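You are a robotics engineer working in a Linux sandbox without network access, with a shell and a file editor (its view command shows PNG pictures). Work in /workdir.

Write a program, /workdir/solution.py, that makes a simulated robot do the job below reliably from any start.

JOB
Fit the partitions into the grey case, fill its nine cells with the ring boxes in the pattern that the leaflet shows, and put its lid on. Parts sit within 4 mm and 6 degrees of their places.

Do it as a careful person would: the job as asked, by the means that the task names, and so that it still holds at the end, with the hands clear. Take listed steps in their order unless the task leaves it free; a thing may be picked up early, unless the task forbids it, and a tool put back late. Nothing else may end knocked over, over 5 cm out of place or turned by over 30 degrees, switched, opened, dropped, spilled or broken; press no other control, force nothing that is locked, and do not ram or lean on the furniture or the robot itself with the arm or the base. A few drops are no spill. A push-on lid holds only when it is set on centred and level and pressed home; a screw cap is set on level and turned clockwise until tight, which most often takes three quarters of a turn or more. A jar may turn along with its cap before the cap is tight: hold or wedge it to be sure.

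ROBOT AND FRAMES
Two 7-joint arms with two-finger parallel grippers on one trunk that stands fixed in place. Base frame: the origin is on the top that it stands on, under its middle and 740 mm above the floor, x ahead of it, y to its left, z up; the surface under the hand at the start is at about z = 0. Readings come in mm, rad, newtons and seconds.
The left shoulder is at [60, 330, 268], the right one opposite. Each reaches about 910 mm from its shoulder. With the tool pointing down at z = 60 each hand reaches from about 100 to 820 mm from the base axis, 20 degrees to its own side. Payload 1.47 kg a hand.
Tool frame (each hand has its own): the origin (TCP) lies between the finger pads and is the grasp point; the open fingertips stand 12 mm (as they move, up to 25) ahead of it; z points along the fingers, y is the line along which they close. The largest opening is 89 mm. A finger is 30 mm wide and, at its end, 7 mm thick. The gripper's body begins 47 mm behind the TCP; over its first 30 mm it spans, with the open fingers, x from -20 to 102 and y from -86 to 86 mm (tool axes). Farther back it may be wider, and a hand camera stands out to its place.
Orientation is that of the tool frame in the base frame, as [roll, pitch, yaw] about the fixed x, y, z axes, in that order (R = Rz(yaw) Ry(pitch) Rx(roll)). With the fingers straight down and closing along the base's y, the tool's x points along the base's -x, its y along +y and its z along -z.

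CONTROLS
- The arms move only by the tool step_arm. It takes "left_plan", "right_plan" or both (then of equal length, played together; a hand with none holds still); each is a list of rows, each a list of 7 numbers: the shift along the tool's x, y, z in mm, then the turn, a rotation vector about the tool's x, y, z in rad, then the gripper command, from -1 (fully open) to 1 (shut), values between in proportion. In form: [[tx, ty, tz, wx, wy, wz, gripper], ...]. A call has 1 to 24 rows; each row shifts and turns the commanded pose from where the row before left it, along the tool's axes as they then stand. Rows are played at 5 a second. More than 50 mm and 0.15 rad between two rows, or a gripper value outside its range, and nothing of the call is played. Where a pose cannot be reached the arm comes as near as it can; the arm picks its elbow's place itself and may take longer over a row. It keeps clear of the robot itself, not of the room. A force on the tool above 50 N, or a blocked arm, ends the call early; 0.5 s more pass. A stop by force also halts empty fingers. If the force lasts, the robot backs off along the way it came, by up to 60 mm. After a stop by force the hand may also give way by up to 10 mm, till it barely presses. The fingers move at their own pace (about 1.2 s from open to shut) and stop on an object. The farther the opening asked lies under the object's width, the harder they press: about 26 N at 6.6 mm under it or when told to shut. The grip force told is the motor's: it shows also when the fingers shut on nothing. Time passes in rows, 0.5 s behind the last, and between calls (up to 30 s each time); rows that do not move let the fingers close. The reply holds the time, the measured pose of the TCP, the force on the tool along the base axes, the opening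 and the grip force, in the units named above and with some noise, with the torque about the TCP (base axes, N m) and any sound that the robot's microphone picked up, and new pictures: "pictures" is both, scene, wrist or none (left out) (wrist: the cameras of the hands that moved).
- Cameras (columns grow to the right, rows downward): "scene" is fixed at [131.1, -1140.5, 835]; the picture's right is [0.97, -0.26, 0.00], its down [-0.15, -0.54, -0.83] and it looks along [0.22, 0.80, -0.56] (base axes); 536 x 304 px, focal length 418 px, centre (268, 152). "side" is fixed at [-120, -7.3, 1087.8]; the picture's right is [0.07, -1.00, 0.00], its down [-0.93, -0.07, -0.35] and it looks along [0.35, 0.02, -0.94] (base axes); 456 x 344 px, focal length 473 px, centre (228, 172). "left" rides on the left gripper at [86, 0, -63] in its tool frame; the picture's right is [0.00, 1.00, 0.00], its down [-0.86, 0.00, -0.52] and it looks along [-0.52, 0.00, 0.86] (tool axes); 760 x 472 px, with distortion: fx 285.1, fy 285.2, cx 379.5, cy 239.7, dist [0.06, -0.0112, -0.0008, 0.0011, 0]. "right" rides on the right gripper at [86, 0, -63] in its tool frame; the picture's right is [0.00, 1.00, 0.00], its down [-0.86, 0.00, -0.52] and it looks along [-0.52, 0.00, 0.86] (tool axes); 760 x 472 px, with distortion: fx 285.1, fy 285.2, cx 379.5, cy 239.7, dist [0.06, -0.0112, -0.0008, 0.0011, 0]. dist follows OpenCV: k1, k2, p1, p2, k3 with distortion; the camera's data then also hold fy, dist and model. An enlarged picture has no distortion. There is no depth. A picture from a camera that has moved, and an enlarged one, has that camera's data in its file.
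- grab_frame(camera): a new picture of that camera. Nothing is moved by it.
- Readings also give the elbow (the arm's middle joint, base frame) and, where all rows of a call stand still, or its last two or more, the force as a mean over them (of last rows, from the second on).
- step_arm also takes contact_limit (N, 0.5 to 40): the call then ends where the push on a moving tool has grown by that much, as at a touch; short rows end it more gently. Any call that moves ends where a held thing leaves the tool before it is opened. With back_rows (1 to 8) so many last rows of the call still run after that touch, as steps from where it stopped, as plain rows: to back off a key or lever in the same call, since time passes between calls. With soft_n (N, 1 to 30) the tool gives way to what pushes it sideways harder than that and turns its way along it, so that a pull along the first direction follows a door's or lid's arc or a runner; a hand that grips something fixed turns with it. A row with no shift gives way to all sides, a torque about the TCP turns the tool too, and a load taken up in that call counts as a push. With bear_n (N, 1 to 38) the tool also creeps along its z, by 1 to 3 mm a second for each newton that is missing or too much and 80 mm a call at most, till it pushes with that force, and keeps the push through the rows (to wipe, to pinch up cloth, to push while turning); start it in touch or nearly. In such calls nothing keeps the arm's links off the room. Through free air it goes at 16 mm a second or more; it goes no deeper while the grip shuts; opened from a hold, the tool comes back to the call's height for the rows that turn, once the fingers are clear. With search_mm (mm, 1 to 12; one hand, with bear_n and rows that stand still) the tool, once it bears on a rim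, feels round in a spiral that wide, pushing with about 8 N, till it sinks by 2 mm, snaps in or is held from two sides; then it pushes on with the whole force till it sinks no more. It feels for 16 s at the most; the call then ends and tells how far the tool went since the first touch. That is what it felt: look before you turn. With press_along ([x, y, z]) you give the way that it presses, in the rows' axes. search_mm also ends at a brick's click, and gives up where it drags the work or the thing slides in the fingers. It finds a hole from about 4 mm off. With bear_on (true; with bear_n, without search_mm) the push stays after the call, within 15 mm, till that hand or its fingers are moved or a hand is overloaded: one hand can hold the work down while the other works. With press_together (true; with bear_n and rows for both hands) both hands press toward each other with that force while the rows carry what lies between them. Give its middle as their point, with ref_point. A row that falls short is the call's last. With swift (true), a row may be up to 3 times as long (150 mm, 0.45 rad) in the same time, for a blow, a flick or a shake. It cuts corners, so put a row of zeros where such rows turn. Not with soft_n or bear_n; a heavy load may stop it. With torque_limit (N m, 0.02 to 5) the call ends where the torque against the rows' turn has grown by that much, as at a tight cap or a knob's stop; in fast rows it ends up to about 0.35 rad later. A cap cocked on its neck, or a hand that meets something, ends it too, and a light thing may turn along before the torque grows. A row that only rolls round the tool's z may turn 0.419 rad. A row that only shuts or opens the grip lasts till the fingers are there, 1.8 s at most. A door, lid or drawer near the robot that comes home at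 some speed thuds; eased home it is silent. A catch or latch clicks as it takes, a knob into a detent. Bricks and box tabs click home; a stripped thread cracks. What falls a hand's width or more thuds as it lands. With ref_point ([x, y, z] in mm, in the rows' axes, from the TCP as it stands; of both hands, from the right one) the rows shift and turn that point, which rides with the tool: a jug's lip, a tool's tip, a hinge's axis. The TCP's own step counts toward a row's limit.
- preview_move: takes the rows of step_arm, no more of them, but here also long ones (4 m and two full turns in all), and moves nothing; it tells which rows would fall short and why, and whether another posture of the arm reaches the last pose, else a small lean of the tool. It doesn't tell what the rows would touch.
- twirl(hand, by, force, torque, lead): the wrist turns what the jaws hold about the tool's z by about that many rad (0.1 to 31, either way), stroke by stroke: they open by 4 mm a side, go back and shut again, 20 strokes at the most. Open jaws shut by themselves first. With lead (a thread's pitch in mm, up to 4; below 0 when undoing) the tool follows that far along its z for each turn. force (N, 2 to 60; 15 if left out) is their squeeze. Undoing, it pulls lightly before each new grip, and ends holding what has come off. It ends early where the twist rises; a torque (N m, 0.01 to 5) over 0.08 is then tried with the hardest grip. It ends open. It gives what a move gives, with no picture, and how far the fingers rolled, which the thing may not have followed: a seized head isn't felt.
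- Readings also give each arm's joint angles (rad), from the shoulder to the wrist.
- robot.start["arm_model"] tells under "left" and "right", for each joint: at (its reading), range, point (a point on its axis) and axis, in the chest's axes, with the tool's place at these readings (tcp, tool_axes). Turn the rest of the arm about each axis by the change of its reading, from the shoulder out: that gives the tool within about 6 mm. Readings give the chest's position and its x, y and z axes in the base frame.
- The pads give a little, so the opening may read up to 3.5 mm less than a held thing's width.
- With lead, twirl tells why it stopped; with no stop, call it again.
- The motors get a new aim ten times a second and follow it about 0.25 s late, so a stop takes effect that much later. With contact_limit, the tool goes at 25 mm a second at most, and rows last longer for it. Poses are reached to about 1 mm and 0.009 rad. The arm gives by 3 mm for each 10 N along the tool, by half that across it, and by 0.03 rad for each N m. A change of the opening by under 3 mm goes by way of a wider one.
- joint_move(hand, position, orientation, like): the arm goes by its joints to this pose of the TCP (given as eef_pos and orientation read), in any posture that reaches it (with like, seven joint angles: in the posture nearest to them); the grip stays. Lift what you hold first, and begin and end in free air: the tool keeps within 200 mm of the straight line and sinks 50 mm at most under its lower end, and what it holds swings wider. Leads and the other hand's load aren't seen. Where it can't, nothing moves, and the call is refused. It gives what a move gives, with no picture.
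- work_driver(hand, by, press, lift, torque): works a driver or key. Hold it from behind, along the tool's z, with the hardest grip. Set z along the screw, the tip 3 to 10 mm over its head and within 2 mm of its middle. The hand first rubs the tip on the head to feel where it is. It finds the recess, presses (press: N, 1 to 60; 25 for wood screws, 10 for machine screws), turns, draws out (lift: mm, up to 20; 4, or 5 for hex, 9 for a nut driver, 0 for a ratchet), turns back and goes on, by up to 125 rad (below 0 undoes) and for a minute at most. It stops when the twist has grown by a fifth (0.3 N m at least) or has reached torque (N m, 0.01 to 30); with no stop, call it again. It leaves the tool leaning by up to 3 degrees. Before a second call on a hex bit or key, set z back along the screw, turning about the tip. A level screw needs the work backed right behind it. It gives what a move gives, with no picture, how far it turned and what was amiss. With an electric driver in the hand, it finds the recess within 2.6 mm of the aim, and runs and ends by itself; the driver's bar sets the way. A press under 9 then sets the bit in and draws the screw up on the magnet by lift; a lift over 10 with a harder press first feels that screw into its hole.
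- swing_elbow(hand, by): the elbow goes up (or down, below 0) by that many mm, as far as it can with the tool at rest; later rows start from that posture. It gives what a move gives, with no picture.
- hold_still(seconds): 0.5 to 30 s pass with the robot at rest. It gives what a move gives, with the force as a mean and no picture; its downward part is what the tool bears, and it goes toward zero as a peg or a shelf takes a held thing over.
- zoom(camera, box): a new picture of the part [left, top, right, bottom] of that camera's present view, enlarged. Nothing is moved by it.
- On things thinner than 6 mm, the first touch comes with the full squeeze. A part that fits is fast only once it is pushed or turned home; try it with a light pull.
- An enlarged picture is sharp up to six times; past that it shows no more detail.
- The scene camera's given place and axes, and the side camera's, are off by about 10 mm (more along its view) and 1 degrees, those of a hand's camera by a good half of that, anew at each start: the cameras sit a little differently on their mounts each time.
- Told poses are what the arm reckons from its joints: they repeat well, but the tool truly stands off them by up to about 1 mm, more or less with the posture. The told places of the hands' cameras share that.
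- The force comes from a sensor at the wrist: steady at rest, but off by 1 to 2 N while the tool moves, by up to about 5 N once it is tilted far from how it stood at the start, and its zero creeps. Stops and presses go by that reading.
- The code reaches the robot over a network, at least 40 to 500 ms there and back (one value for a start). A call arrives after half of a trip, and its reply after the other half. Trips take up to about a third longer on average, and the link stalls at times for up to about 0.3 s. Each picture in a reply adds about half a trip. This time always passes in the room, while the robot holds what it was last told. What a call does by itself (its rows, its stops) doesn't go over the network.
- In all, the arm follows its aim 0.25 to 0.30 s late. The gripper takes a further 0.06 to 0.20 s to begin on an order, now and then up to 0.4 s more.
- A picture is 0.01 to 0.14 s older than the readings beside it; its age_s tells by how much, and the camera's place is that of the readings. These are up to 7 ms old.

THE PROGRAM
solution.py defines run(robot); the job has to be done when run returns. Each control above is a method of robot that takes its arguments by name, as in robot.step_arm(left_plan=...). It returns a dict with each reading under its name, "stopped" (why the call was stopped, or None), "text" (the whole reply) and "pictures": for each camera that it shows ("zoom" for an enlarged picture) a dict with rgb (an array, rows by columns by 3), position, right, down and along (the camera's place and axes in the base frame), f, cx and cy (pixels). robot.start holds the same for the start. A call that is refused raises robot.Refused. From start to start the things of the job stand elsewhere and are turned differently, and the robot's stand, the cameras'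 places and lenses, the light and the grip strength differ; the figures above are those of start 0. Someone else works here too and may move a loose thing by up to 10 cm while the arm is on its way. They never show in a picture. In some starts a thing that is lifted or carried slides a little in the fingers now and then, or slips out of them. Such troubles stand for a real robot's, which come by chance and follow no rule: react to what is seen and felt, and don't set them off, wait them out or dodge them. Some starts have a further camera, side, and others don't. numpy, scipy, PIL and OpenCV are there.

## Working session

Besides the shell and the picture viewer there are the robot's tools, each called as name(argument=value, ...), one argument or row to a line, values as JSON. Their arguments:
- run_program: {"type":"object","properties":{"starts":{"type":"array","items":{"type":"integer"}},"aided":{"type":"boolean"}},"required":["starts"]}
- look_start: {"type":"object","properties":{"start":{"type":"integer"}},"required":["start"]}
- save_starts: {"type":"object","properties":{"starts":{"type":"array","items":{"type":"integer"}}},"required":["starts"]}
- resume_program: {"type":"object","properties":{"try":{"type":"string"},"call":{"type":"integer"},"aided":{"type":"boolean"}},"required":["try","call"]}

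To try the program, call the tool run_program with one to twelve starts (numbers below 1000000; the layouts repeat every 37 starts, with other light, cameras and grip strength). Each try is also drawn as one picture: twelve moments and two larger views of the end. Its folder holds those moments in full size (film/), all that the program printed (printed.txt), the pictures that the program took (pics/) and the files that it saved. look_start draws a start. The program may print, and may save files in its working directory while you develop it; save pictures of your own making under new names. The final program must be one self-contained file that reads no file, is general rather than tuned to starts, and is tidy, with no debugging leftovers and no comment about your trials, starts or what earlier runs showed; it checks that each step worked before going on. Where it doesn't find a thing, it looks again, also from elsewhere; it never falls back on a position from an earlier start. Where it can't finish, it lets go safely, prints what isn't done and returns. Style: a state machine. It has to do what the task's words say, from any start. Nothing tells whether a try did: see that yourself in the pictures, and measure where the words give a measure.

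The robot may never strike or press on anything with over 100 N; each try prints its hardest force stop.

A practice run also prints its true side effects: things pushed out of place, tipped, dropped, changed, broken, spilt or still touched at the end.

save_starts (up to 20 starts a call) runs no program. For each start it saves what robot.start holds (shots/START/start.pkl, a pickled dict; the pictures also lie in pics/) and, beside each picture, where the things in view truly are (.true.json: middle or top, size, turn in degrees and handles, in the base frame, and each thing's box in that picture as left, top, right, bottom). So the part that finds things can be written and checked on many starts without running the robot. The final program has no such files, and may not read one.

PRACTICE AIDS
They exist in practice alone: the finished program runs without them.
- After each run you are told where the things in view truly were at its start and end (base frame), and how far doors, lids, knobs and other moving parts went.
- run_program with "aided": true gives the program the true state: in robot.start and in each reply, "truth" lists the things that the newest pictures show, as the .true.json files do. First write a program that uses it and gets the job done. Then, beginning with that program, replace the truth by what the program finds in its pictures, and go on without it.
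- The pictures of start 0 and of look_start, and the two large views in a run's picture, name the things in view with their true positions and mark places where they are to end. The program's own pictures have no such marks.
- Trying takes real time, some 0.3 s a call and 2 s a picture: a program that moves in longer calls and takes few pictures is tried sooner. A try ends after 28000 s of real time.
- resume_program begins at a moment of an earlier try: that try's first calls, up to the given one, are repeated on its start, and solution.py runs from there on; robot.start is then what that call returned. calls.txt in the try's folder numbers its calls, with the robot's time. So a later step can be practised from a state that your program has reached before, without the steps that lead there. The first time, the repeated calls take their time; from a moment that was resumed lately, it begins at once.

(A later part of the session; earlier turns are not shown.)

```bash
cd /workdir && cat src/e_parts.py src/f_plan.py
```

```text
# ---------------------------------------------------------------- the parts and their places

# The case's frame lies on the table under its middle; x points away from the robot, y along the long side.
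CASE_HALF = np.array([85.5, 103.5])
CASE_RIM, CASE_WALL, CASE_FLOOR = 26.0, 3.0, 3.0
SLOT_X, SLOT_Y = 28.0, 34.0
HOLDER_HALF, HOLDER_TOP = np.array([96.5, 114.5]), 12.0
RACK_BED = 6.0
# A part's frame lies at its middle, with x along its length and z up. The lid is measured without its bow.
HALF = {"long": np.array([99.5, 1.5, 11.0]), "short": np.array([81.5, 1.5, 11.0]),
        "box": np.array([27.0, 20.0, 20.0]), "lid": np.array([107.0, 89.0, 14.0])}
BOW_HALF, KNOT_WIDTH = np.array([34.0, 12.0, 10.0]), 22.0
LID_SEAT = 31.0
LEAFLET_HALF_WIDTH, LEAFLET_LENGTH, LEAFLET_TOP, LEAFLET_LEAN = 210.0, 308.0, 268.0, math.radians(30)
# How far toward the camera's end a partition may be held, and the cost; from 20 on that end of a long one is well in view.
OFF_CENTRE = {"long": {20: 0, 35: 1.2, 55: 2.9, 0: 3, -30: 4.5, -55: 6}, "short": {3: 0, 53: 3, -53: 6}}
NOTCH = {"long": (SLOT_Y, 1), "short": (SLOT_X, -1)}  # how far from the middle, and whether it opens up or down
# The leaflet's view from above: the far row first, each row from left to right.
PATTERN = (("blue", "green", "red"), ("cream", "yellow", "cream"), ("red", "green", "blue"))


class Part:
    def __init__(self, kind, place, colour=None):
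        self.kind, self.pose, self.colour = kind, place, colour
        self.half = HALF[kind]
        self.seen_from = 0.0  # the camera's distance, if the pose comes from a single view

    def __str__(self):
        return {"box": f"{self.colour} ring box", "lid": "lid"}.get(self.kind, f"{self.kind} partition")

    def overlaps(self, other):
        """Whether two sightings are too near each other to be of two parts."""
        alike = self.kind == other.kind or {self.kind, other.kind} == {"long", "short"}
        return alike and bool((np.abs(apply(inverse(self.pose), other.pose[:3, 3])) < self.half + 11).all())

    @property
    def blocks(self):
        blocks = [(self.pose, self.half)]
        if self.kind == "lid":
            blocks.append((self.pose @ pose(UP * (self.half[2] + BOW_HALF[2])), BOW_HALF))
        return blocks


class Seat:
    """Where one part belongs, in the case's frame."""

    def __init__(self, kind, x, y, z, yaw, colour=None):
        self.kind, self.colour, self.local = kind, colour, flat_pose(x, y, z, yaw)
        self.part = None
        self.tries = self.searches = 0

    def __str__(self):
        return f"{Part(self.kind, None, self.colour)} at ({self.local[0, 3]:.0f}, {self.local[1, 3]:.0f}) in the case"

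    def takes(self, part):
        return (part.kind, part.colour) == (self.kind, self.colour)


def seats_in_order():
    """The leaflet's steps: long partitions, short partitions, the three rows, the lid."""
    across, level = math.pi / 2, CASE_FLOOR + HALF["long"][2]
    seats = [Seat("long", x, 0, level, across) for x in (SLOT_X, -SLOT_X)]
    seats += [Seat("short", 0, y, level, 0) for y in (SLOT_Y, -SLOT_Y)]
    for row, colours in enumerate(PATTERN):
        seats += [Seat("box", 2 * SLOT_X * (1 - row), 2 * SLOT_Y * (1 - column), CASE_FLOOR + HALF["box"][2],
                       across, colour) for column, colour in enumerate(colours)]
    return seats + [Seat("lid", 0, 0, LID_SEAT, across)]


class Grasp:
    """A way to hold a part: the TCP's pose in the part's frame, and the openings round it."""

    def __init__(self, local, width, play, cost):
        self.local, self.width, self.cost = local, width, cost
        self.opening, self.release = width + 2 * play, width + (5 if width > 30 else min(play, 7))

    def squared(self, held):
        """A part's pose in the tool frame once the shut fingers have centred it and turned it square to them."""
        meant = inverse(self.local)
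        return pose(held[:3, 3] * (1, 0, 1), rot(rotvec(held[:3, :3] @ meant[:3, :3].T) * (0, 1, 0)) @ meant[:3, :3])


def pinch(yaw, lean, along, lowest, width):
    """The TCP's pose with the fingertips' lower corner at the height lowest and their middle near along."""
    turn = tool_down(yaw, lean)
    tip = turn[:, 0] * along * (1, 1, 0) + UP * (lowest + 15 * abs(math.sin(lean)))
    return pose(tip - turn[:, 2] * (tip_reach(width) - 6) + UP * 6 * math.cos(lean), turn)


def grasps_for(part):
    """Upright grasps first; the tool leans only about the line along which the fingers close."""
    found = []
    leans = [math.radians(degrees) for degrees in (0, -14, 14, -26, 26, -36, 36)]
    for yaw, lean in itertools.product((0, math.pi), leans):
        if part.kind == "box":
            for turn, width, cost in ((0, 2 * part.half[1], 0), (math.pi / 2, 2 * part.half[0], 1.0)):
                for depth, play, worse in ((14.5, 8, 0), (14.5, 4, 1.5), (6.2, 4, 2.5)):
                    found.append(Grasp(pinch(yaw + turn, lean, 0, part.half[2] - depth, width), width, play,
                                       cost + worse + 5 * abs(lean)))
        elif part.kind == "lid":
            found.append(Grasp(pinch(yaw, lean, 0, part.half[2] + 2.5, KNOT_WIDTH), KNOT_WIDTH, 9, 8 * abs(lean)))
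        else:
            for along, worse in OFF_CENTRE[part.kind].items():
                for depth, play, cost in ((14 if abs(along) < 25 else 12, 5.5, 0), (12, 3, 4), (5.5, 5.5, 5)):
                    found.append(Grasp(pinch(yaw, lean, along, part.half[2] - depth, 3), 3, play, cost + worse + 6 * abs(lean)))
    return found


def side_grasps(part):
    """Ways to take a toppled box: as if the side that is uppermost were its top."""
    quarters = [pose(matrix=rot(axis * count * math.pi / 2)) for axis in np.eye(3)[:2] for count in range(4)]
    turn = max(quarters, key=lambda turn: (part.pose @ turn)[2, 2])
    twin = Part("box", part.pose @ turn)
    twin.half = np.abs(part.half @ turn[:3, :3])
    grasps = grasps_for(twin)
    for grasp in grasps:
        grasp.local = turn @ grasp.local
    return grasps


def edge_pinches(part):
    """Ways to pinch a partition that lies flat by its long edges, near one end, with the fingertips at its underside."""
    found, width = [], 2 * part.half[2]
    for end, yaw, (inset, play, cost) in itertools.product((1, -1), (0, math.pi), ((14, 5, 0), (3, 5, 1.5), (30, 5, 2), (8, 2.5, 3))):
        x, y, z = apply(part.pose, (end * (part.half[0] - inset), 0, 0))
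        underside = max(0.0, z - np.abs(part.pose[2, 1:3]) @ part.half[1:])
        pick = flat_pose(x, y, 0, yaw_of(part.pose)) @ pinch(yaw, 0, 0, underside + 1, width)
        found.append(Grasp(inverse(part.pose) @ pick, width, play, cost))
    return found


def tray_blocks(place, half, wall, top):
    return [(place @ pose((x, y, 0)), np.array([half_x, half_y, top]))
            for x, y, half_x, half_y in frame_patch(*(half - wall), wall)]


def frame_patch(half_x, half_y, width):
    """The four rectangles (x, y, half x, half y) of a band that lies round a rectangle."""
    return [(side * (half_x + width / 2), 0, width / 2, half_y + width) for side in (1, -1)] + [
        (0, side * (half_y + width / 2), half_x, width / 2) for side in (1, -1)]


class Table:
    """What is known of the things on the table."""

    def __init__(self):
        self.case = None
        self.leaflet = None
        self.reach = np.full(2, -math.inf)
        self.fence = math.inf
        self.parts = []
        self.seats = seats_in_order()

    def walls(self):
        """Blocks for all that lies ahead of and to the left of the table top that has been seen, and behind the robot."""
        far, left = np.maximum(self.reach, (450, 440))
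        return [(pose((0, left + 500, 0)), np.array([3000, 500, 3000]))] + [
            (pose((x, 0, 0)), np.array([500, 3000, 3000])) for x in (far + 500, -800)]

    def leaflet_blocks(self):
        slab = np.array([85, LEAFLET_HALF_WIDTH, LEAFLET_LENGTH / 2])
        return [] if self.leaflet is None else [(self.leaflet @ pose(matrix=rot((0, LEAFLET_LEAN, 0))) @ pose(slab * (1, 0, 1)), slab)]

    def stands(self):
        """Blocks for the leaflet, and for whatever may stand in the neighbouring workplace beyond the fence."""
        if self.case is None:
            return self.leaflet_blocks()
        return self.leaflet_blocks() + [(pose((self.case[0, 3] + 610, self.fence - 500, 0)), np.array([500, 500, LEAFLET_TOP]))]

    def things(self, without=None):
        """Blocks for the table top and the low things on it."""
        blocks = [(pose(-UP * 100), np.array([3000, 3000, 100]))]
        if self.case is not None:
            blocks += tray_blocks(self.case, CASE_HALF, CASE_WALL, CASE_RIM) + [(self.case, np.r_[CASE_HALF, CASE_FLOOR])]
            blocks += tray_blocks(self.case, HOLDER_HALF, 10.0, HOLDER_TOP)
        return blocks + [block for part in self.parts if part is not without for block in part.blocks]

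    def set_case(self, place):
        """The parts that sit in the case go with it."""
        if self.case is not None:
            place = turned_like(place, self.case)
            for seat in self.seats:
                if seat.part:
                    seat.part.pose = place @ inverse(self.case) @ seat.part.pose
        self.case = place
        self.fence = min(self.fence, place[1, 3] - 400)

    def in_case(self, point, margin=0.0):
        return bool((np.abs(apply(inverse(self.case), point)[:2]) < CASE_HALF + margin).all())

    def astray(self, part):
        """Whether a loose part has toppled, or is a box that has got onto the case or its holder."""
        return tilt_of(part.pose) > 0.15 or part.kind == "box" and self.in_case(part.pose[:3, 3], 35)

    def doubtful(self, part):
        """A box that leans on the case can look upright in a single view."""
        cells = [self.case @ seat.local for seat in self.seats if seat.kind == "box"]
        return part.kind == "box" and part.seen_from > 0 and self.in_case(part.pose[:3, 3], 35) and not any(
            np.allclose(apart(turned_like(part.pose, cell), cell), 0, atol=(7, 0.2)) for cell in cells)

    def packed_round(self, part):
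        """The seated boxes next to the part, the nearest first."""
        boxes = [(apart(seat.part.pose, part.pose)[0], seat.part) for seat in self.seats if seat.kind == "box" and seat.part]
        return [box for distance, box in sorted(boxes, key=lambda pair: pair[0]) if distance < 85]

    def seat_of(self, part):
        return next((seat for seat in self.seats if seat.part is part), None)

    def loose(self, seat):
        """The known parts that would suit the seat and have none yet."""
        return [part for part in self.parts if seat.takes(part) and not self.seat_of(part)]

    def missing(self, seat):
        return sum(map(seat.takes, self.parts)) < sum(map(seat.takes, self.seats))

    def forget(self, part):
        if self.seat_of(part):
            self.seat_of(part).part = None
        self.parts = [other for other in self.parts if other is not part]

    def note(self, found):
        """Takes in parts that were just seen; each takes the place of what was thought to stand there."""
        for new in found:
            rivals = [old for old in self.parts if old.overlaps(new)]
            if any(new.seen_from > max(old.seen_from + 60, 260) or old.kind == "box" and tilt_of(old.pose) > 0.15 for old in rivals):
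                continue
            old = next((old for old in rivals if str(old) == str(new)), None)
            for other in rivals:
                if other is not old:
                    self.forget(other)
            if old is None:
                self.parts.append(new)
                self.fence = min(self.fence, new.pose[1, 3] - np.abs(new.pose[1, :3]) @ new.half - 30)
            elif not self.seat_of(old) or apart(old.pose, new.pose)[0] > 6:
                old.pose, old.seen_from = turned_like(new.pose, old.pose), new.seen_from
                if self.seat_of(old):
                    self.seat_of(old).part = None


# ---------------------------------------------------------------- planning a transfer

HOVER, OVER_GOAL = 75.0, 52.0
ALL_ROUND = np.radians(np.arange(0, 360, 45))
MEETING = 330.0, 0.0, 170.0  # where one hand offers a part to the other
TIPPED = 0.48  # a box that is let go on an edge at this tilt settles on the side below


def space_for(arm, other, table, opening=None, without=None, other_joints=None):
    other_joints = other.joints if other_joints is None else other_joints
    balls = np.vstack([part[0] for part in all_balls(other.chain, other_joints, hull_balls(other.width))])
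    return Space(arm.chain, arm.width if opening is None else opening, arm.load,
                 table.walls(), table.stands(), table.things(without), balls)


def shaft(space, low, height, near=None):
    """A posture at that height over a pose from which the tool can go straight down to it, as (cost, joints)."""
    best = math.inf, None
    for cost, joints in space.best_postures(low, near):
        way = [joints if cost < best[0] else None]
        for fraction in (0.33, 0.67, 1.0):
            if way[-1] is not None:
                way.append(space.chain.follow(way[-1], raised(low, height * fraction)))
        if way[-1] is not None:
            crowding = space.crowding(np.array(way))
            best = min(best, (cost + crowding.max() - crowding[0], way[-1]), key=lambda option: option[0])
    return best


def finger_gap(tool_pose, openings, blocks):
    """Least gap between the tool and the blocks on its way straight down to a pose."""
    balls = np.vstack([tool_balls(opening) for opening in openings])
    return block_gap(np.array([moved_balls(raised(tool_pose, height), balls) for height in (0, 10, 20, 35, 60)]), blocks).min()


def stand_cost(table, tool_pose, opening):
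    gap = finger_gap(tool_pose, (opening,), table.stands())
    return max(0.0, 30 - gap) / 10 if gap > 6 else math.inf


class Transfer:
    """One arm takes one part, with one grasp, to one pose."""

    def __init__(self, cost, arm, part, grasp, goal, over_part, over_goal):
        self.cost, self.arm, self.part, self.grasp, self.goal = cost, arm, part, grasp, goal
        self.over_part, self.over_goal = over_part, over_goal
        self.origin = part.pose
        self.onward = None  # the other arm's transfer, if that takes the part over
        self.aside = False  # whether the goal is only a free spot on the table

    @property
    def attempt(self):
        return self.arm, self.origin @ self.grasp.local, self.grasp.opening


def failures(shunned, arm, pick, opening):
    """How often that arm has failed with much the same pick."""
    return sum(who is arm and wide == opening and np.allclose(apart(where, pick), 0, atol=(6, 0.15))
               for who, where, wide in shunned)


def best_transfer(hands, table, part, grasps, goals, shunned, limit=math.inf):
    """The best way to bring the part to one of the poses, or None; picks that keep going wrong cost more.

    Each of the hands is (cost, arm, the other arm, its joints during the pick); after the pick the other arm is parked."""
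    best, around = None, table.things(without=part)
    for grasp in sorted(grasps, key=lambda grasp: grasp.cost):
        if grasp.cost + 1.5 > limit:
            break
        pick = part.pose @ grasp.local
        gap = finger_gap(pick, (grasp.opening, grasp.width), around)
        base = grasp.cost + max(0.0, 4 - gap) / 3 + stand_cost(table, pick, grasp.opening)
        if gap < 0.8 or abs(pick[2, 1]) > 0.7 or base + 1.5 > limit:
            continue
        drops = [(goal, goal @ grasp.local) for goal in goals if finger_gap(goal @ grasp.local, (grasp.width,), around) > 0.5]
        for swap, arm, other, other_joints in hands:
            extra = swap + 2 * max(0, failures(shunned, arm, pick, grasp.opening) - 1)
            if not drops or base + extra + 1.5 > limit:
                continue
            start_cost, start = shaft(space_for(arm, other, table, grasp.opening, part, other_joints), pick, HOVER)
            space = space_for(arm, other, table, grasp.opening, part, other.parking)
            for goal, drop in drops:
                cost = base + extra + start_cost + stand_cost(table, drop, grasp.release)
                if cost + 0.7 < limit:
                    end_cost, end = shaft(space, drop, OVER_GOAL, start)
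                    if cost + end_cost < limit:
                        limit = cost + end_cost
                        best = Transfer(limit, arm, part, grasp, goal, start, end)
    return best


def single_hands(arms):
    """Either arm alone; the first is preferred."""
    return [(swap, arm, other, other.parking)
            for swap, (arm, other) in zip((0.0, 0.8), itertools.permutations(arms)) if arm.calibrated]


def direct_transfer(arms, table, part, goal, shunned, limit):
    return best_transfer(single_hands(arms), table, part, grasps_for(part), both_ways(goal), shunned, limit)


def aside_transfer(arms, table, part, spots, shunned):
    """Takes a box to one of the free spots; a toppled one is turned by one side toward upright."""
    angle, best = TIPPED * (tilt_of(part.pose) > 0.15) + math.pi / 2 * (tilt_of(part.pose) > 0.75 * math.pi), None
    for spot, axis in itertools.product(spots, np.eye(3)[:2]):
        grasps = [grasp for grasp in side_grasps(part) if abs(grasp.local[:3, 1] @ axis) > 0.9]
        tipped = [rot(UP * yaw) @ rot(axis * angle * side) for yaw in ALL_ROUND for side in (1, -1)]
        goals = [pose(spot + UP * (np.abs(turn[2]) @ part.half), turn) for turn in tipped]
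        best = best_transfer(single_hands(arms), table, part, grasps, goals, shunned, best.cost if best else math.inf) or best
    if best:
        best.aside = True
    return best


def handed_transfer(arms, table, part, goal, shunned):
    """For a partition that lies flat: one hand pinches it and holds it upright in the air, the other takes it from there."""
    pinches, cleared, best = edge_pinches(part), copy.copy(table), None
    cleared.parts = [other for other in table.parts if other is not part]
    for grasp in pinches:
        grasp.cost += 4 * sum(apart(where, part.pose @ grasp.local)[0] < 8 for _, where, _ in shunned)
    for (giver, taker), yaw in itertools.product(itertools.permutations(arms), (0, -0.7, 0.7)):
        limit, across = best.cost if best else math.inf, taker.chain.shoulder - giver.chain.shoulder
        meeting = max(both_ways(flat_pose(*MEETING, yaw)), key=lambda place: (place @ pinches[0].local)[:3, 2] @ across)
        first = best_transfer([(0, giver, taker, taker.parking)], table, part, pinches, [meeting], [], limit - 2)
        if first and taker.calibrated:
            offered = Part(part.kind, raised(first.goal, OVER_GOAL))
            first.onward = best_transfer([(first.cost, taker, giver, first.over_goal)], cleared, offered,
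                                         grasps_for(offered), both_ways(goal), [], limit)
            if first.onward:
                best, first.cost, first.onward.part = first, first.onward.cost, part
    return best


def both_ways(goal):
    return [goal, goal @ flat_pose(0, 0, 0, math.pi)]


def viewpoint(arm, other, table, point, height, yaws, aside=0.0):
    """A posture from which the camera has the point in the part of its picture that the fingers leave free.

    Gives (cost, joints); the tool leans only if the arm would be cramped otherwise."""
    space = space_for(arm, other, table, other_joints=other.parking)
    best = math.inf, None
    for lean, yaw in itertools.product((0.0, 0.3, -0.25, 0.55), yaws):
        turn = tool_down(yaw, lean)
        sight = turn @ (-0.35, 0, 1)
        eye = point + sight * (height + 63 - point[2]) / sight[2] + turn[:, 1] * aside
        target = pose(eye - turn @ arm.mount[:3, 3], turn)
        if (best[0] > 7 * abs(lean) + 1 and not hidden(eye, point[None], table.leaflet_blocks())[0]
                and block_gap(moved_balls(target, tool_balls(arm.width)), table.things() + table.stands()) > 30):
            for cost, joints in space.best_postures(target, arm.joints, 1):
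                best = min(best, (cost + 7 * abs(lean), joints), key=lambda option: option[0])
    return best
```

```bash
cd /workdir && cat src/l_survey.py && sed -n 1,300p src/m_job.py
```

```text
# ---------------------------------------------------------------- looking over the table

def resting(view, place, half, level):
    """The pose of a part whose top was measured, put right by knowing that it stands level at that height."""
    if abs(place[2, 3] - level) > 4 + np.linalg.norm(place[:3, 3] - view.eye) / 50 or tilt_of(place) > 0.07:
        return place
    return levelled(pose(place_on_level(view, place @ pose(UP * half[2]), level + half[2]), place[:3, :3]), level)


def partition_level(view, table, place):
    """How high a partition's middle is: it stands in the case, in the wooden rack or on the table."""
    if table.in_case(place[:3, 3]):
        return CASE_FLOOR + HALF["long"][2]
    beside = apply(levelled(place, RACK_BED), [[(x, y, 0) for x in range(-60, 61, 10)] for y in (-14, -7, 7, 14)])
    colours, clear = view.sample(beside)
    return HALF["long"][2] + RACK_BED * bool((share(colours, "wood") * clear).mean(1).max() > 0.4)


def parts_in(view, table, centre, half, kinds):
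    """The parts of those kinds that stand within a square on the table."""
    centre, found = centre * (1, 1, 0), []
    if "box" in kinds:
        found += find_boxes(view, Sheet(centre, half, 1.5), HALF["box"][2])
    if "lid" in kinds:
        found += find_lid(view, Sheet(centre, half + 100, 4.0), HALF["lid"][2])
    for part in found:
        part.pose = resting(view, part.pose, part.half, part.half[2] + CASE_FLOOR * table.in_case(part.pose[:3, 3]))
    if "long" in kinds or "short" in kinds:
        for part in find_partitions(view, Sheet(centre, half + 100, 1.5), RACK_BED + HALF["long"][2]):
            level = partition_level(view, table, part.pose)
            part.pose = levelled(pose(place_on_level(view, raised(part.pose, part.half[2]), level + part.half[2]),
                                      part.pose[:3, :3]), level)
            found += [] if table.in_case(part.pose[:3, 3]) else [part]
    for part in found:
        part.seen_from = np.linalg.norm(part.pose[:3, 3] - view.eye)
    return [part for part in found if not hidden(view.eye, raised(part.pose, part.half[2])[None, :3, 3], table.leaflet_blocks())[0]]


class Survey:
    """Keeps track of where on the table a missing part could still be."""

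    def __init__(self, table):
        self.table = table
        self.sheet = Sheet((400, table.case[1, 3] + 60, 20), (400, 540), 10.0)
        self.unseen = np.ones(self.sheet.points.shape[:2])
        self.promise = np.ones_like(self.unseen)
        self.coarseness = np.full_like(self.unseen, 1000.0)
        self.colours = np.zeros(self.sheet.points.shape, np.float32)
        self.disturbed = False

    def near(self, point, radius):
        return np.linalg.norm((self.sheet.points - point)[..., :2], axis=2) < radius

    def note(self, view):
        points = self.sheet.points
        colours, clear = view.sample(points)
        clear &= ~hidden(view.eye, points.reshape(-1, 3), self.table.leaflet_blocks()).reshape(clear.shape)
        coarseness = np.linalg.norm(points - view.eye, axis=2) / np.maximum(view.steepness(points), 0.1)
        better = clear & (coarseness < self.coarseness)
        self.coarseness[better], self.colours[better] = coarseness[better], colours[better]
        self.unseen[clear & (coarseness < 700)] = 0

    def suspect(self, point):
        """Something was lost or moved near this point."""
        near, self.disturbed = self.near(point, 130), True
        self.unseen[near], self.promise[near], self.coarseness[near] = 6, 1, 1000
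        self.unseen[self.near(point, 60)] = 30

    def gaps(self, things=()):
        """How far each cell is from the things, the walls and the stands."""
        cells = np.concatenate([self.sheet.points * (1, 1, 0), np.zeros(self.unseen.shape + (1,))], 2)[:, :, None]
        return block_gap(cells, [*things, *self.table.walls(), *self.table.stands()])

    def free_spots(self, point):
        """Places on the table with room round them, the ones near the point first."""
        bare = cv2.medianBlur((bare_table(self.colours) * (self.coarseness < 700)).astype(np.uint8), 5)
        room = np.minimum(cv2.distanceTransform(bare, cv2.DIST_L2, 3) * self.sheet.step, self.gaps(self.table.things()[1:]))
        score = (np.minimum(room, 100) + 100 - 0.1 * np.linalg.norm(self.sheet.points - point, axis=2)) * (room > 55)
        return [self.sheet.points[cell] * (1, 1, 0) for cell in self.sheet.peaks(score, 0, 120)[:6]]

    def next_spot(self, seat):
        """The most promising spot: one with the part's colour that no known thing explains, or one not seen yet."""
        materials = {"box": (seat.colour,), "lid": ("red",)}.get(seat.kind, ("card", "wood"))
        hint = 25 * share(self.colours, *materials) + 1 - bare_table(self.colours)
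        worth = self.unseen + hint * (self.coarseness < 1000) * (self.gaps(self.table.things()[1:]) > 25)
        worth *= self.promise * (self.gaps() > 15)
        spot = self.sheet.points[np.unravel_index(cv2.GaussianBlur(worth, (0, 0), 5).argmax(), worth.shape)]
        self.promise[self.near(spot, 110)] *= 0.03
        return spot


# ---------------------------------------------------------------- the job

CLEARANCE = 9.0
BARRED = 12  # a pick that the robot's guard forbids counts as so many failures
IN_HOLDER = np.array([1.2, 1.2, 1.2, 0.003, 0.003, 0.006])


class Job:
    """The state machine. Each state is a method that gives the next one; after a Trouble, recover takes over."""

    def __init__(self, robot):
        readings = dict(robot.start)
        self.robot = robot
        self.arms = [Arm(robot, name, readings) for name in ("right", "left")]  # the one in use comes first
        self.table = Table()
        self.survey = None
        self.room_views = []
        self.sighting = None  # a view, and the place in it of what may be a fallen part
        self.seat, self.transfer = None, None
        self.held = None  # the pose of the part in the hand, in the tool frame
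        self.lid_spot = None
        self.shunned = []
        self.troubles = 0

    def run(self):
        state = self.find_case
        while state is not None:
            try:
                state = state()
            except Exception as trouble:
                print(f"{state.__name__}: {trouble}")
                self.troubles += 1
                state = self.recover if self.troubles < 40 else self.finish
                if self.troubles > 43:
                    break
        left = [str(seat) for seat in self.table.seats if seat.part is None]
        print("Not done: " + "; ".join(left) if left else "The case is packed and its lid is on.")

    # ------------------------------------------------------------ what the states use

    @property
    def arm(self):
        return self.arms[0]

    def use(self, arm):
        """Gets the other arm out of the way."""
        self.arms.sort(key=lambda other: other is not arm)
        self.park(self.arms[1])

    def park(self, arm):
        if np.abs(arm.joints - arm.parking).max() > 0.3:
            self.travel(arm, arm.parking)

    def travel(self, arm, joints):
        carried = self.transfer.part if len(arm.load) else None
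        for retry in range(4):
            space = space_for(arm, self.arms[self.arm is arm], self.table, without=carried)
            way = space.route(arm.joints, joints, retry) or []
            try:
                for leg in [leg for a, b in zip([arm.joints] + way, way) for leg in arm.legs(a, b)]:
                    if not arm.joint_move(leg):
                        raise Trouble(f"the {arm.name} arm was stopped on its way")
                    if np.abs(arm.joints - leg).max() > 0.5:
                        break
            except self.robot.Refused:
                continue
            if apart(arm.pose, arm.chain.tool(joints))[0] < 10:
                return
        raise NoWay(f"no way was found for the {arm.name} arm")

    def look(self, arm=None):
        arm = arm or self.arm
        return View(self.robot.grab_frame(camera=arm.name)["pictures"][arm.name], arm)

    def look_round(self, arm, point, height):
        """Views of the point from up to four sides."""
        views = []
        for yaw, aside, higher in ((0, -85, 25), (0, 85, 25), (math.pi / 2, 0, 0), (-math.pi / 2, 0, 0)):
            yaws = yaw + np.array([0, -0.35, 0.35])
            _, joints = viewpoint(arm, self.arms[self.arm is arm], self.table, point, height + higher, yaws, aside)
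            if joints is not None:
                self.use(arm)
                with contextlib.suppress(NoWay):
                    self.travel(arm, joints)
                    views.append(self.look())
        return views

    def look_from_above(self, point, heights=(240, 170, 320), arms=None):
        """A view of the point by the arm that gets there more easily; None if neither does."""
        best = math.inf, None, None
        for (rank, height), (arm, other) in itertools.product(enumerate(heights), itertools.permutations(self.arms)):
            extra = 1.5 * rank + 2 * (arm is not self.arm)
            if arm in (arms or self.calibrated) and best[0] > extra + 1:
                cost, joints = viewpoint(arm, other, self.table, point, height, ALL_ROUND)
                best = min(best, (cost + extra, arm, joints), key=lambda option: option[0])
        if best[1] is None:
            return None
        self.use(best[1])
        self.travel(*best[1:])
        return self.look()

    @property
    def calibrated(self):
        return [arm for arm in self.arms if arm.calibrated]

    def note_room(self, views):
        """Finds the walls and the leaflet; views of a calibrated camera count for more."""
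        self.room_views += views
        doubt = [0 if view.arm.calibrated else 1 for view in self.room_views]
        self.table.reach = np.max([table_reach(view) - 20 * less for view, less in zip(self.room_views, doubt)], 0)
        feet = [(*find_leaflet(view, self.table.reach[0]), less) for view, less in zip(self.room_views, doubt)]
        self.table.leaflet = max(feet, key=lambda foot: foot[0] * (1 - 0.15 * foot[2]))[1]
        for arm in self.arms:
            arm.choose_parking(self.table.walls())

    def note_parts(self, view, kinds=tuple(HALF)):
        self.survey.note(view)
        self.table.reach = np.maximum(self.table.reach, table_reach(view))
        found = parts_in(view, self.table, view.eye, min(520, 1.5 * view.eye[2]), kinds)
        self.table.note(found)
        return found

    def note_case(self, view, blocks=()):
        """Measures the case anew; its holder leaves it little play. Once boxes hide the rim, a view counts half."""
        arm, tall = view.arm, [block for part in self.table.parts if part.kind == "box" for block in part.blocks]
        fit = Fit([view], case_edges, arm.case, IN_HOLDER, (6, 3, 2), tall + list(blocks))
        if fit.quality(25) > 0.6:
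            arm.case = toward(arm.case, levelled(fit.pose @ pose(UP * CASE_RIM), 0), 1 if self.seat.kind in NOTCH else 0.5)
        self.table.set_case(arm.case)

    def measure(self, view, part):
        """The pose of a part that should stand where it was last seen, or None."""
        if part.kind == "box" and tilt_of(part.pose) > 0.15:
            place = fit_held_box(view, part.colour, part.pose, (2, 2, 2, 0.03, 0.03, 0.03))
            if place is not None:
                place[:3, 3] = place_on_level(view, place, max(part.pose[2, 3], np.abs(place[2, :3]) @ part.half))
        elif part.kind == "box":
            found = [box for box in find_boxes(view, Sheet(part.pose[:3, 3] * (1, 1, 0), 35, 1.5), part.pose[2, 3])
                     if box.colour == part.colour and apart(box.pose, part.pose)[0] < 25]
            if not found:
                return None
            place = resting(view, found[0].pose, part.half, part.half[2] + CASE_FLOOR * self.table.in_case(part.pose[:3, 3]))
        elif part.kind == "lid":
            place = fit_lid(view, part.pose, (5, 5, 5, 0.03, 0.03, 0.03))
            place = None if place is None else resting(view, place, part.half, part.half[2])
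        else:
            place = fit_partition(view, part.kind, part.pose, (4, 3, 0, 0, 0, 0.02))
        return None if place is None else turned_like(place, part.pose)

    def measure_held(self, view):
        """The pose of the part in the hand: it can have slid along the pads and turned between them."""
        part, expected = self.transfer.part, view.tool @ self.held
        closing = np.abs(view.tool[:3, 1] @ expected[:3, :3]) > 0.7
        loose = np.r_[np.where(closing, 1.0, 4.0), np.where(closing, 0.06, 0.012)]
        if part.kind == "box":
            return fit_held_box(view, part.colour, expected, loose)
        if part.kind == "lid":
            return fit_lid(view, expected, loose)
        return fit_partition(view, part.kind, expected, (4, 1, 0, 0, 0, 0.015))

    def plan(self, parts, goal):
        """The best transfer of one of the parts, or None."""
        best = None
        for part in parts:
            best = direct_transfer(self.arms, self.table, part, goal, self.shunned, best.cost if best else math.inf) or best
        for part in parts:
            if best is None and part.kind in NOTCH and tilt_of(part.pose) > 0.4:
                best = handed_transfer(self.arms, self.table, part, goal, self.shunned)
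            if best is None and part.kind == "box" and self.table.astray(part):
                spots = self.survey.free_spots(goal[:3, 3])[self.seat.tries % 3:]
                for box in [part] + self.table.packed_round(part):
                    best = best or aside_transfer(self.arms, self.table, box, spots, self.shunned)
        return best

    @property
    def gripping(self):
        return abs(self.arm.width - self.transfer.grasp.width + 0.5) < min(4.0, 0.6 * self.transfer.grasp.width)

    def check_grip(self):
        if not self.gripping:
            raise Trouble(f"the {self.transfer.part} is not between the fingers")

    def lose(self, part):
        self.survey.suspect(part.pose[:3, 3])
        self.table.forget(part)
        for seat in self.table.seats:
            seat.searches *= not seat.takes(part)

    def take_hold(self):
        self.held = self.transfer.grasp.squared(inverse(self.arm.pose) @ self.transfer.part.pose)
        self.arm.load = moved_balls(self.held, block_balls(self.transfer.part.half))

    def goal(self):
        """Where the part in the hand is to go, by the newest measure of the case."""
        return turned_like(self.table.case @ self.seat.local, self.transfer.goal)

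    def tool_for(self, place):
        return place @ inverse(self.held)

    def lower(self, *places, limit):
        """Takes the held part through the poses and on till it is felt to stand; tells how high above the last it is."""
        self.arm.glide(*map(self.tool_for, places), self.tool_for(raised(places[-1], -12)), step=4, contact_limit=limit)
        self.check_grip()
        return (self.arm.pose @ self.held)[2, 3] - places[-1][2, 3]

    def let_go(self):
        arm, transfer = self.arm, self.transfer
        if self.held is not None:
            transfer.part.pose = arm.pose @ self.held
        self.held, arm.load = None, arm.load[:0]
        arm.grip(transfer.grasp.release)
        arm.glide(raised(arm.aim, 60), step=15)

    def in_place(self, seat, place):
        off = inverse(self.table.case @ seat.local) @ turned_like(place, self.table.case @ seat.local)
        slack = 1 + 0.08 * min(seat.tries, 4)
        height, tilt = {"box": (3.0, 0.07), "lid": (3.0, 0.03)}.get(seat.kind, (5.5, 0.065))
        return (np.linalg.norm(off[:2, 3]) < 2.7 * slack and abs(off[2, 3]) < height * slack
                and abs(yaw_of(off)) < 0.075 * slack and tilt_of(off) < tilt * slack)

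    # ------------------------------------------------------------ states: getting to know the table

    def find_case(self):
        views = [View(self.robot.start["pictures"][arm.name], arm) for arm in self.arms]
        self.note_room(views)
        fit = find_case(views, least=45)
        for x, y in ((330, 0), (330, 300), (330, -250), (330, 520), (520, 150), (150, 150)):
            if fit is None:
                view = self.look_from_above(np.array([x, y, 0.0]), (360, 420), self.arms)
                if view is not None:
                    self.note_room([view])
                    fit = find_case([view])
        if fit is None:
            print("The case was not found.")
            return self.finish
        self.table.set_case(fit.start)
        self.survey = Survey(self.table)
        return self.calibrate

    def calibrate(self):
        """Each camera looks at the case from several sides to learn how it truly sits on its hand."""
        for arm in [arm for arm in self.arms if not arm.calibrated]:
            views = self.look_round(arm, self.table.case[:3, 3] + UP * CASE_RIM, 235)
            fits = [fit for fit in (find_case([view]) for view in views) if fit is not None]
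            if len(fits) >= 3 - (self.troubles > 2):
                joint = calibrate(fits)
                arm.calibrated = joint.quality(150) > 0.7
                if arm.calibrated:
                    arm.case = joint.pose
                    self.table.set_case(joint.pose)
                    self.note_room(views[:2])
                    for view in views:
                        self.note_parts(view)
                else:
                    arm.mount_error = np.zeros(6)
        if not self.calibrated:
            raise Trouble("no camera got enough views of the case")
        return self.choose

    def search(self):
        self.seat.searches += 1
        view = self.look_from_above(self.survey.next_spot(self.seat))
        if view is None:
            return self.choose
        self.note_parts(view, ("box", "lid") if self.survey.disturbed else tuple(HALF))
        if self.survey.disturbed and self.table.missing(self.seat):
            self.sighting = view, spot_fallen(view, self.table, Part(self.seat.kind, None, self.seat.colour))
            return self.choose if self.sighting[1] is None else self.examine
        return self.choose

    def examine(self):
        """Looks at a fallen part from several sides to learn how it lies."""
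        view, rough = self.sighting
        view = view or self.look_from_above(rough[:3, 3])
        views = [] if view is None else [view] + self.look_round(view.arm, rough[:3, 3], 180)
        for view in views:
            self.note_parts(view, ("box",))
        known = [part for part in self.table.loose(self.seat) if part.kind == "box" and apart(part.pose, rough)[0] < 30]
        part = known[0] if known else Part(self.seat.kind, None, self.seat.colour)
        self.table.forget(part)
        if self.table.missing(self.seat):
            place = fit_fallen(views, self.table, part, rough) if len(views) > 1 else None
            part.pose, part.seen_from = part.pose if place is None else place, 0.0
            self.table.parts += [] if part.pose is None else [part]
        return self.choose

    # ------------------------------------------------------------ states: one part

    def choose(self):
        """Plans the next part in the leaflet's order. One that has gone astray comes first, one that makes trouble waits."""
        open_seats = [seat for seat in self.table.seats if seat.part is None]
        stage = [seat for seat in open_seats if seat.kind == open_seats[0].kind and seat.tries < 10 and seat.searches < 14]
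        for self.seat in sorted(stage, key=lambda seat: (not any(map(self.table.astray, self.table.loose(seat))), seat.tries // 3)):
            self.transfer, goal = None, self.table.case @ self.seat.local
            loose = self.table.loose(self.seat)
            near = [part for part in loose if apart(part.pose, goal)[0] < 28]
            if near and self.in_place(self.seat, near[0].pose):
                self.seat.part = near[0]
```

```bash
cd /workdir && sed -n 301,600p src/m_job.py
```

```text
                return self.choose
            if self.table.missing(self.seat) and self.seat.searches < 3:
                return self.search
            for part in filter(self.table.doubtful, loose):
                self.sighting, part.seen_from = (None, part.pose), 0.0
                return self.examine
            strays = list(filter(self.table.astray, loose))
            others = [part for part in loose if part not in strays]
            self.transfer = self.plan(near, goal) if near else self.plan(strays, goal) or self.plan(others, goal)
            if self.transfer:
                return self.clear_lid if self.seat.kind == "lid" else self.pinch_up if self.transfer.onward else self.approach
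            if self.seat.searches < 3:
                return self.search
        return self.search if stage else self.finish

    def clear_lid(self):
        """A lid that has come down on the case may have moved boxes, so it first goes back to where it lay."""
        lid = self.transfer.part
        if lid.pose[2, 3] < lid.half[2] + 5 or not self.table.in_case(lid.pose[:3, 3], lid.half[0]):
            self.lid_spot = lid.pose if self.lid_spot is None else self.lid_spot
            return self.inspect
        if self.lid_spot is not None and self.seat.tries < 6:
            back = direct_transfer(self.arms, self.table, lid, self.lid_spot, self.shunned, math.inf)
            if back:
                self.transfer, back.aside = back, True
        return self.approach

    def inspect(self):
        """Before the lid goes on: are all nine boxes still in their places?"""
        self.use(self.transfer.arm)
        unchecked = [seat for seat in self.table.seats if seat.kind == "box"]
        for height in (170, 230):
            view = self.look_from_above(self.table.case[:3, 3] + UP * CASE_RIM, (height, 290), [self.arm]) if unchecked else None
            if view is not None:
                self.note_case(view)
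                for seat in list(unchecked):
                    place = self.measure(view, seat.part)
                    if place is not None:
                        unchecked.remove(seat)
                        seat.part.pose = place
                        seat.part = seat.part if self.in_place(seat, place) else None
        for seat in unchecked:
            self.lose(seat.part)
        return self.approach if all(seat.part for seat in self.table.seats if seat.kind != "lid") else self.choose

    def approach(self):
        """Goes over the part and makes sure of where it and its neighbours stand."""
        transfer, part = self.transfer, self.transfer.part
        self.use(transfer.arm)
        if abs(self.arm.opening - transfer.grasp.opening) > 0.5:
            self.arm.grip(transfer.grasp.opening)
        if failures(self.shunned, *transfer.attempt) < BARRED and not self.arm.may_reach(part.pose @ transfer.grasp.local):
            self.shunned += [transfer.attempt] * BARRED
            return self.choose
        self.travel(self.arm, transfer.over_part)
        view = self.look()
        place = self.measure(view, part)
        if place is None:
            self.lose(part)
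        self.note_parts(view, ("box", "lid") if place is None else ("box",))
        if place is None:
            raise Trouble(f"the {part} is not where it was")
        part.pose, part.seen_from = place, np.linalg.norm(place[:3, 3] - view.eye)
        distance, angle = apart(place, transfer.origin)
        pick, grasp = place @ transfer.grasp.local, transfer.grasp
        if distance > 10 or angle > 0.15 or finger_gap(pick, (grasp.opening, grasp.width), self.table.things(part)) < 0.5:
            raise Trouble(f"the {part} or its neighbour stands otherwise than was thought")
        return self.reach

    def reach(self):
        """Lowers the open fingers round the part, and looks whether one that stands free on the table is still there."""
        arm, part = self.arm, self.transfer.part
        pick = part.pose @ self.transfer.grasp.local
        if not arm.glide(withdrawn(pick, 40), pick, step=10, contact_limit=6):
            raise Trouble(f"the fingers did not get down to the {part}")
        if part.kind in NOTCH or self.table.in_case(part.pose[:3, 3]) or tilt_of(part.pose) > 0.15:
            return self.grasp
        view = self.look()
        place = fit_held_box(view, part.colour, part.pose, (3, 3, 0, 0, 0, 0.05)) if part.kind == "box" else self.measure(view, part)
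        if place is None and self.seat.tries < 2 or place is not None and not np.allclose(apart(place, part.pose), 0, atol=(3.5, 0.1)):
            raise Trouble(f"the {part} is no longer between the fingers")
        return self.grasp

    def grasp(self):
        arm, transfer = self.arm, self.transfer
        arm.grip(0)
        if not self.gripping and not self.table.doubtful(transfer.part):
            self.lose(transfer.part)
        self.check_grip()
        transfer.origin = transfer.part.pose
        self.take_hold()
        lifted = arm.glide(raised(arm.aim, 62), step=10, contact_limit=15)
        self.check_grip()
        if not lifted:
            raise Trouble(f"the {transfer.part} did not come up freely")
        return self.carry

    def carry(self):
        self.travel(self.arm, self.transfer.over_goal)
        self.check_grip()
        return self.hand_over if self.transfer.onward else self.set_aside if self.transfer.aside else self.line_up

    def line_up(self):
        """Holds the part just over its place and measures both in one picture, till they are in line."""
        part = self.transfer.part
        height = {"box": 43, "lid": 25}.get(part.kind, CASE_RIM - CASE_FLOOR) + CLEARANCE
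        for _ in range(3):
            hover = self.tool_for(raised(self.goal(), height))
            if not self.arm.glide(hover, step=10, contact_limit=6):
                raise Trouble(f"the {part} could not be brought over its place")
            view = self.look()
            place = self.measure_held(view)
            if place is not None:
                self.held = inverse(view.tool) @ place
            part.pose = view.tool @ self.held
            if part.kind != "lid":
                self.note_case(view, part.blocks)
            if np.allclose(apart(self.tool_for(raised(self.goal(), height)), hover), 0, atol=(5, 0.06)):
                break
        return {"box": self.set_box, "lid": self.set_lid}.get(part.kind, self.set_partition)

    def set_partition(self):
        """One end goes in first, well clear of its wall, and feels for that wall; then the other end clears its own."""
        half, goal, rim = self.transfer.part.half, self.goal(), CASE_RIM - CASE_FLOOR

        def entry(end, along, height, slope):
            return goal @ pose((end * along, 0, height - half[2]), rot((0, end * slope / half[0], 0))) @ pose(UP * half[2])

        def crowding(end):
            joints = self.arm.chain.follow(self.arm.joints, self.tool_for(entry(end, 0, rim, 5)))
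            return math.inf if joints is None else space_for(*self.arms, self.table).crowding(joints[None])[0]

        end = sorted((1, -1), key=crowding)[self.seat.tries % 2]
        way_in = entry(end, -2.5, rim + CLEARANCE, 5), entry(end, -2.5, rim + 2, 5)
        if not self.arm.glide(*map(self.tool_for, way_in), step=3, contact_limit=4):
            return self.try_again
        if self.arm.glide(self.tool_for(entry(end, 8, rim + 2, 5)), step=0.6, contact_limit=3.5):
            return self.try_again
        along = end * (inverse(goal) @ self.arm.pose @ self.held @ pose(-UP * half[2]))[0, 3] - 0.7
        gap = self.lower(entry(end, along, rim + 2, 5), entry(end, along, rim - 6, 0), entry(end, along, 0, 0), limit=8)
        return self.release if gap < rim - 6 else self.try_again

    def set_box(self):
        return self.release if self.lower(raised(self.goal(), 30), self.goal(), limit=5) < 6 else self.try_again

    def set_lid(self):
        return self.release if self.lower(raised(self.goal(), 18), self.goal(), limit=16) < 3 else self.try_again

    def try_again(self):
        """The part stopped short of its place: up again, still held, for a new look."""
        self.seat.tries += 1
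        if self.seat.tries % 4 == 0:
            raise Trouble(f"the {self.transfer.part} does not go into its place")
        self.arm.glide(raised(self.arm.aim, 20), step=10)
        return self.line_up

    def release(self):
        self.let_go()
        return self.verify

    def verify(self):
        """Looks whether the part sits in its place; if not, it is taken up again from where it is."""
        part, goal = self.transfer.part, self.goal()
        part.pose = goal
        if part.kind in ("long", "short"):
            aside = (self.table.case[:3, 3] - goal[:3, 3]) * (1, 1, 0)
            self.arm.glide(shifted(self.arm.aim, 60 * aside / np.linalg.norm(aside)), step=20)
        view = self.look()
        if part.kind != "lid":
            self.note_case(view)
        place = self.measure(view, part) if part.kind in ("box", "lid") else fit_seated_partition(view, part.kind, self.goal())
        if place is None:
            self.lose(part)
            raise Trouble(f"the {part} is not to be seen in its place")
        part.pose = place
        if not self.in_place(self.seat, place):
            raise Trouble(f"the {part} does not sit right")
        self.seat.part = part
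        return self.choose

    # ------------------------------------------------------------ states: a part that is toppled or in the way

    def set_aside(self):
        """Lets the part down, a toppled box onto one edge; where it has settled is then looked at anew."""
        self.seat.tries += 1
        if self.lower(raised(self.transfer.goal, 25), self.transfer.goal, limit=4) > 10:
            raise Trouble(f"something is in the way of the {self.transfer.part}")
        self.let_go()
        self.lose(self.transfer.part)
        return self.choose

    def pinch_up(self):
        """Feels down beside both long edges to what the partition lies on."""
        arm, transfer = self.transfer.arm, self.transfer
        self.use(arm)
        arm.grip(transfer.grasp.opening)
        self.travel(arm, transfer.over_part)
        pick = transfer.part.pose @ transfer.grasp.local
        if arm.glide(raised(pick, 40), raised(pick, 22), step=10, contact_limit=5):
            arm.glide(raised(pick, -6), step=1.5, contact_limit=3)
        if arm.pose[2, 3] > pick[2, 3] + 2.5:
            raise Trouble(f"the fingers did not get down beside the {transfer.part}")
        return self.grasp

    def hand_over(self):
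        (giver, taker), part, onward = self.arms, self.transfer.part, self.transfer.onward
        part.pose = giver.pose @ self.held
        taker.grip(30)
        self.travel(taker, onward.over_part)
        place = fit_partition(self.look(taker), part.kind, part.pose, (0, 5, 0, 0, 0, 0.06))
        part.pose = part.pose if place is None else place
        pick = part.pose @ onward.grasp.local
        if taker.glide(raised(pick, 40), pick, step=10, contact_limit=6):
            taker.grip(0)
        if not 1.2 < taker.width < 8:
            taker.grip(30)
            taker.glide(raised(taker.aim, HOVER), step=15)
            self.park(taker)
            raise Trouble(f"the {taker.name} hand did not get hold of the {part}")
        giver.grip(40)
        giver.load = giver.load[:0]
        onward.origin, onward.over_part = onward.goal, onward.over_goal
        self.arms.reverse()
        self.transfer = onward
        self.take_hold()
        giver.glide(giver.aim @ pose((0, 0, -60)), step=15)
        self.park(giver)
        self.check_grip()
        return self.carry

    # ------------------------------------------------------------ states: trouble, and the end

    def recover(self):
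        """Frees the hand: a part that is still held goes back to where it was taken from, a lost one is looked for."""
        if not self.calibrated:
            return self.calibrate if self.survey else self.find_case
        arm, transfer = self.arm, self.transfer
        if transfer is not None:
            self.seat.tries += 1
            self.shunned.append(transfer.attempt)
        if self.held is not None and arm.width < 0.4 * transfer.grasp.width:
            for point in line_points(transfer.origin[:3, 3], arm.pose[:3, 3], 80):
                self.survey.suspect(point)
            transfer.part.pose = transfer.origin
            self.lose(transfer.part)
            self.held, arm.load = None, arm.load[:0]
        if self.held is not None:
            self.put_back()
        elif arm.pose[2, 3] < 100:
            if transfer is not None and arm.opening < transfer.grasp.width:
                arm.grip(transfer.grasp.opening)
            arm.glide(raised(arm.aim, 125 - arm.pose[2, 3]), step=15)
        return self.choose

    def put_back(self):
        arm, transfer = self.arm, self.transfer
        if np.linalg.norm((arm.pose @ self.held - transfer.origin)[:2, 3]) > 15:
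            arm.glide(raised(arm.aim, max(5, 115 - arm.pose[2, 3])), step=10)
            self.travel(arm, transfer.over_part)
        self.lower(raised(transfer.origin, min(40, (arm.pose @ self.held - transfer.origin)[2, 3])), transfer.origin, limit=5)
        self.let_go()

    def finish(self):
        if self.held is not None:
            if self.troubles > 41:
                self.lower(levelled(self.arm.pose @ self.held, self.transfer.part.half[2]), limit=5)
                self.let_go()
            else:
                self.put_back()
        for arm in self.arms:
            self.park(arm)
        return None


def run(robot):
    Job(robot).run()
```

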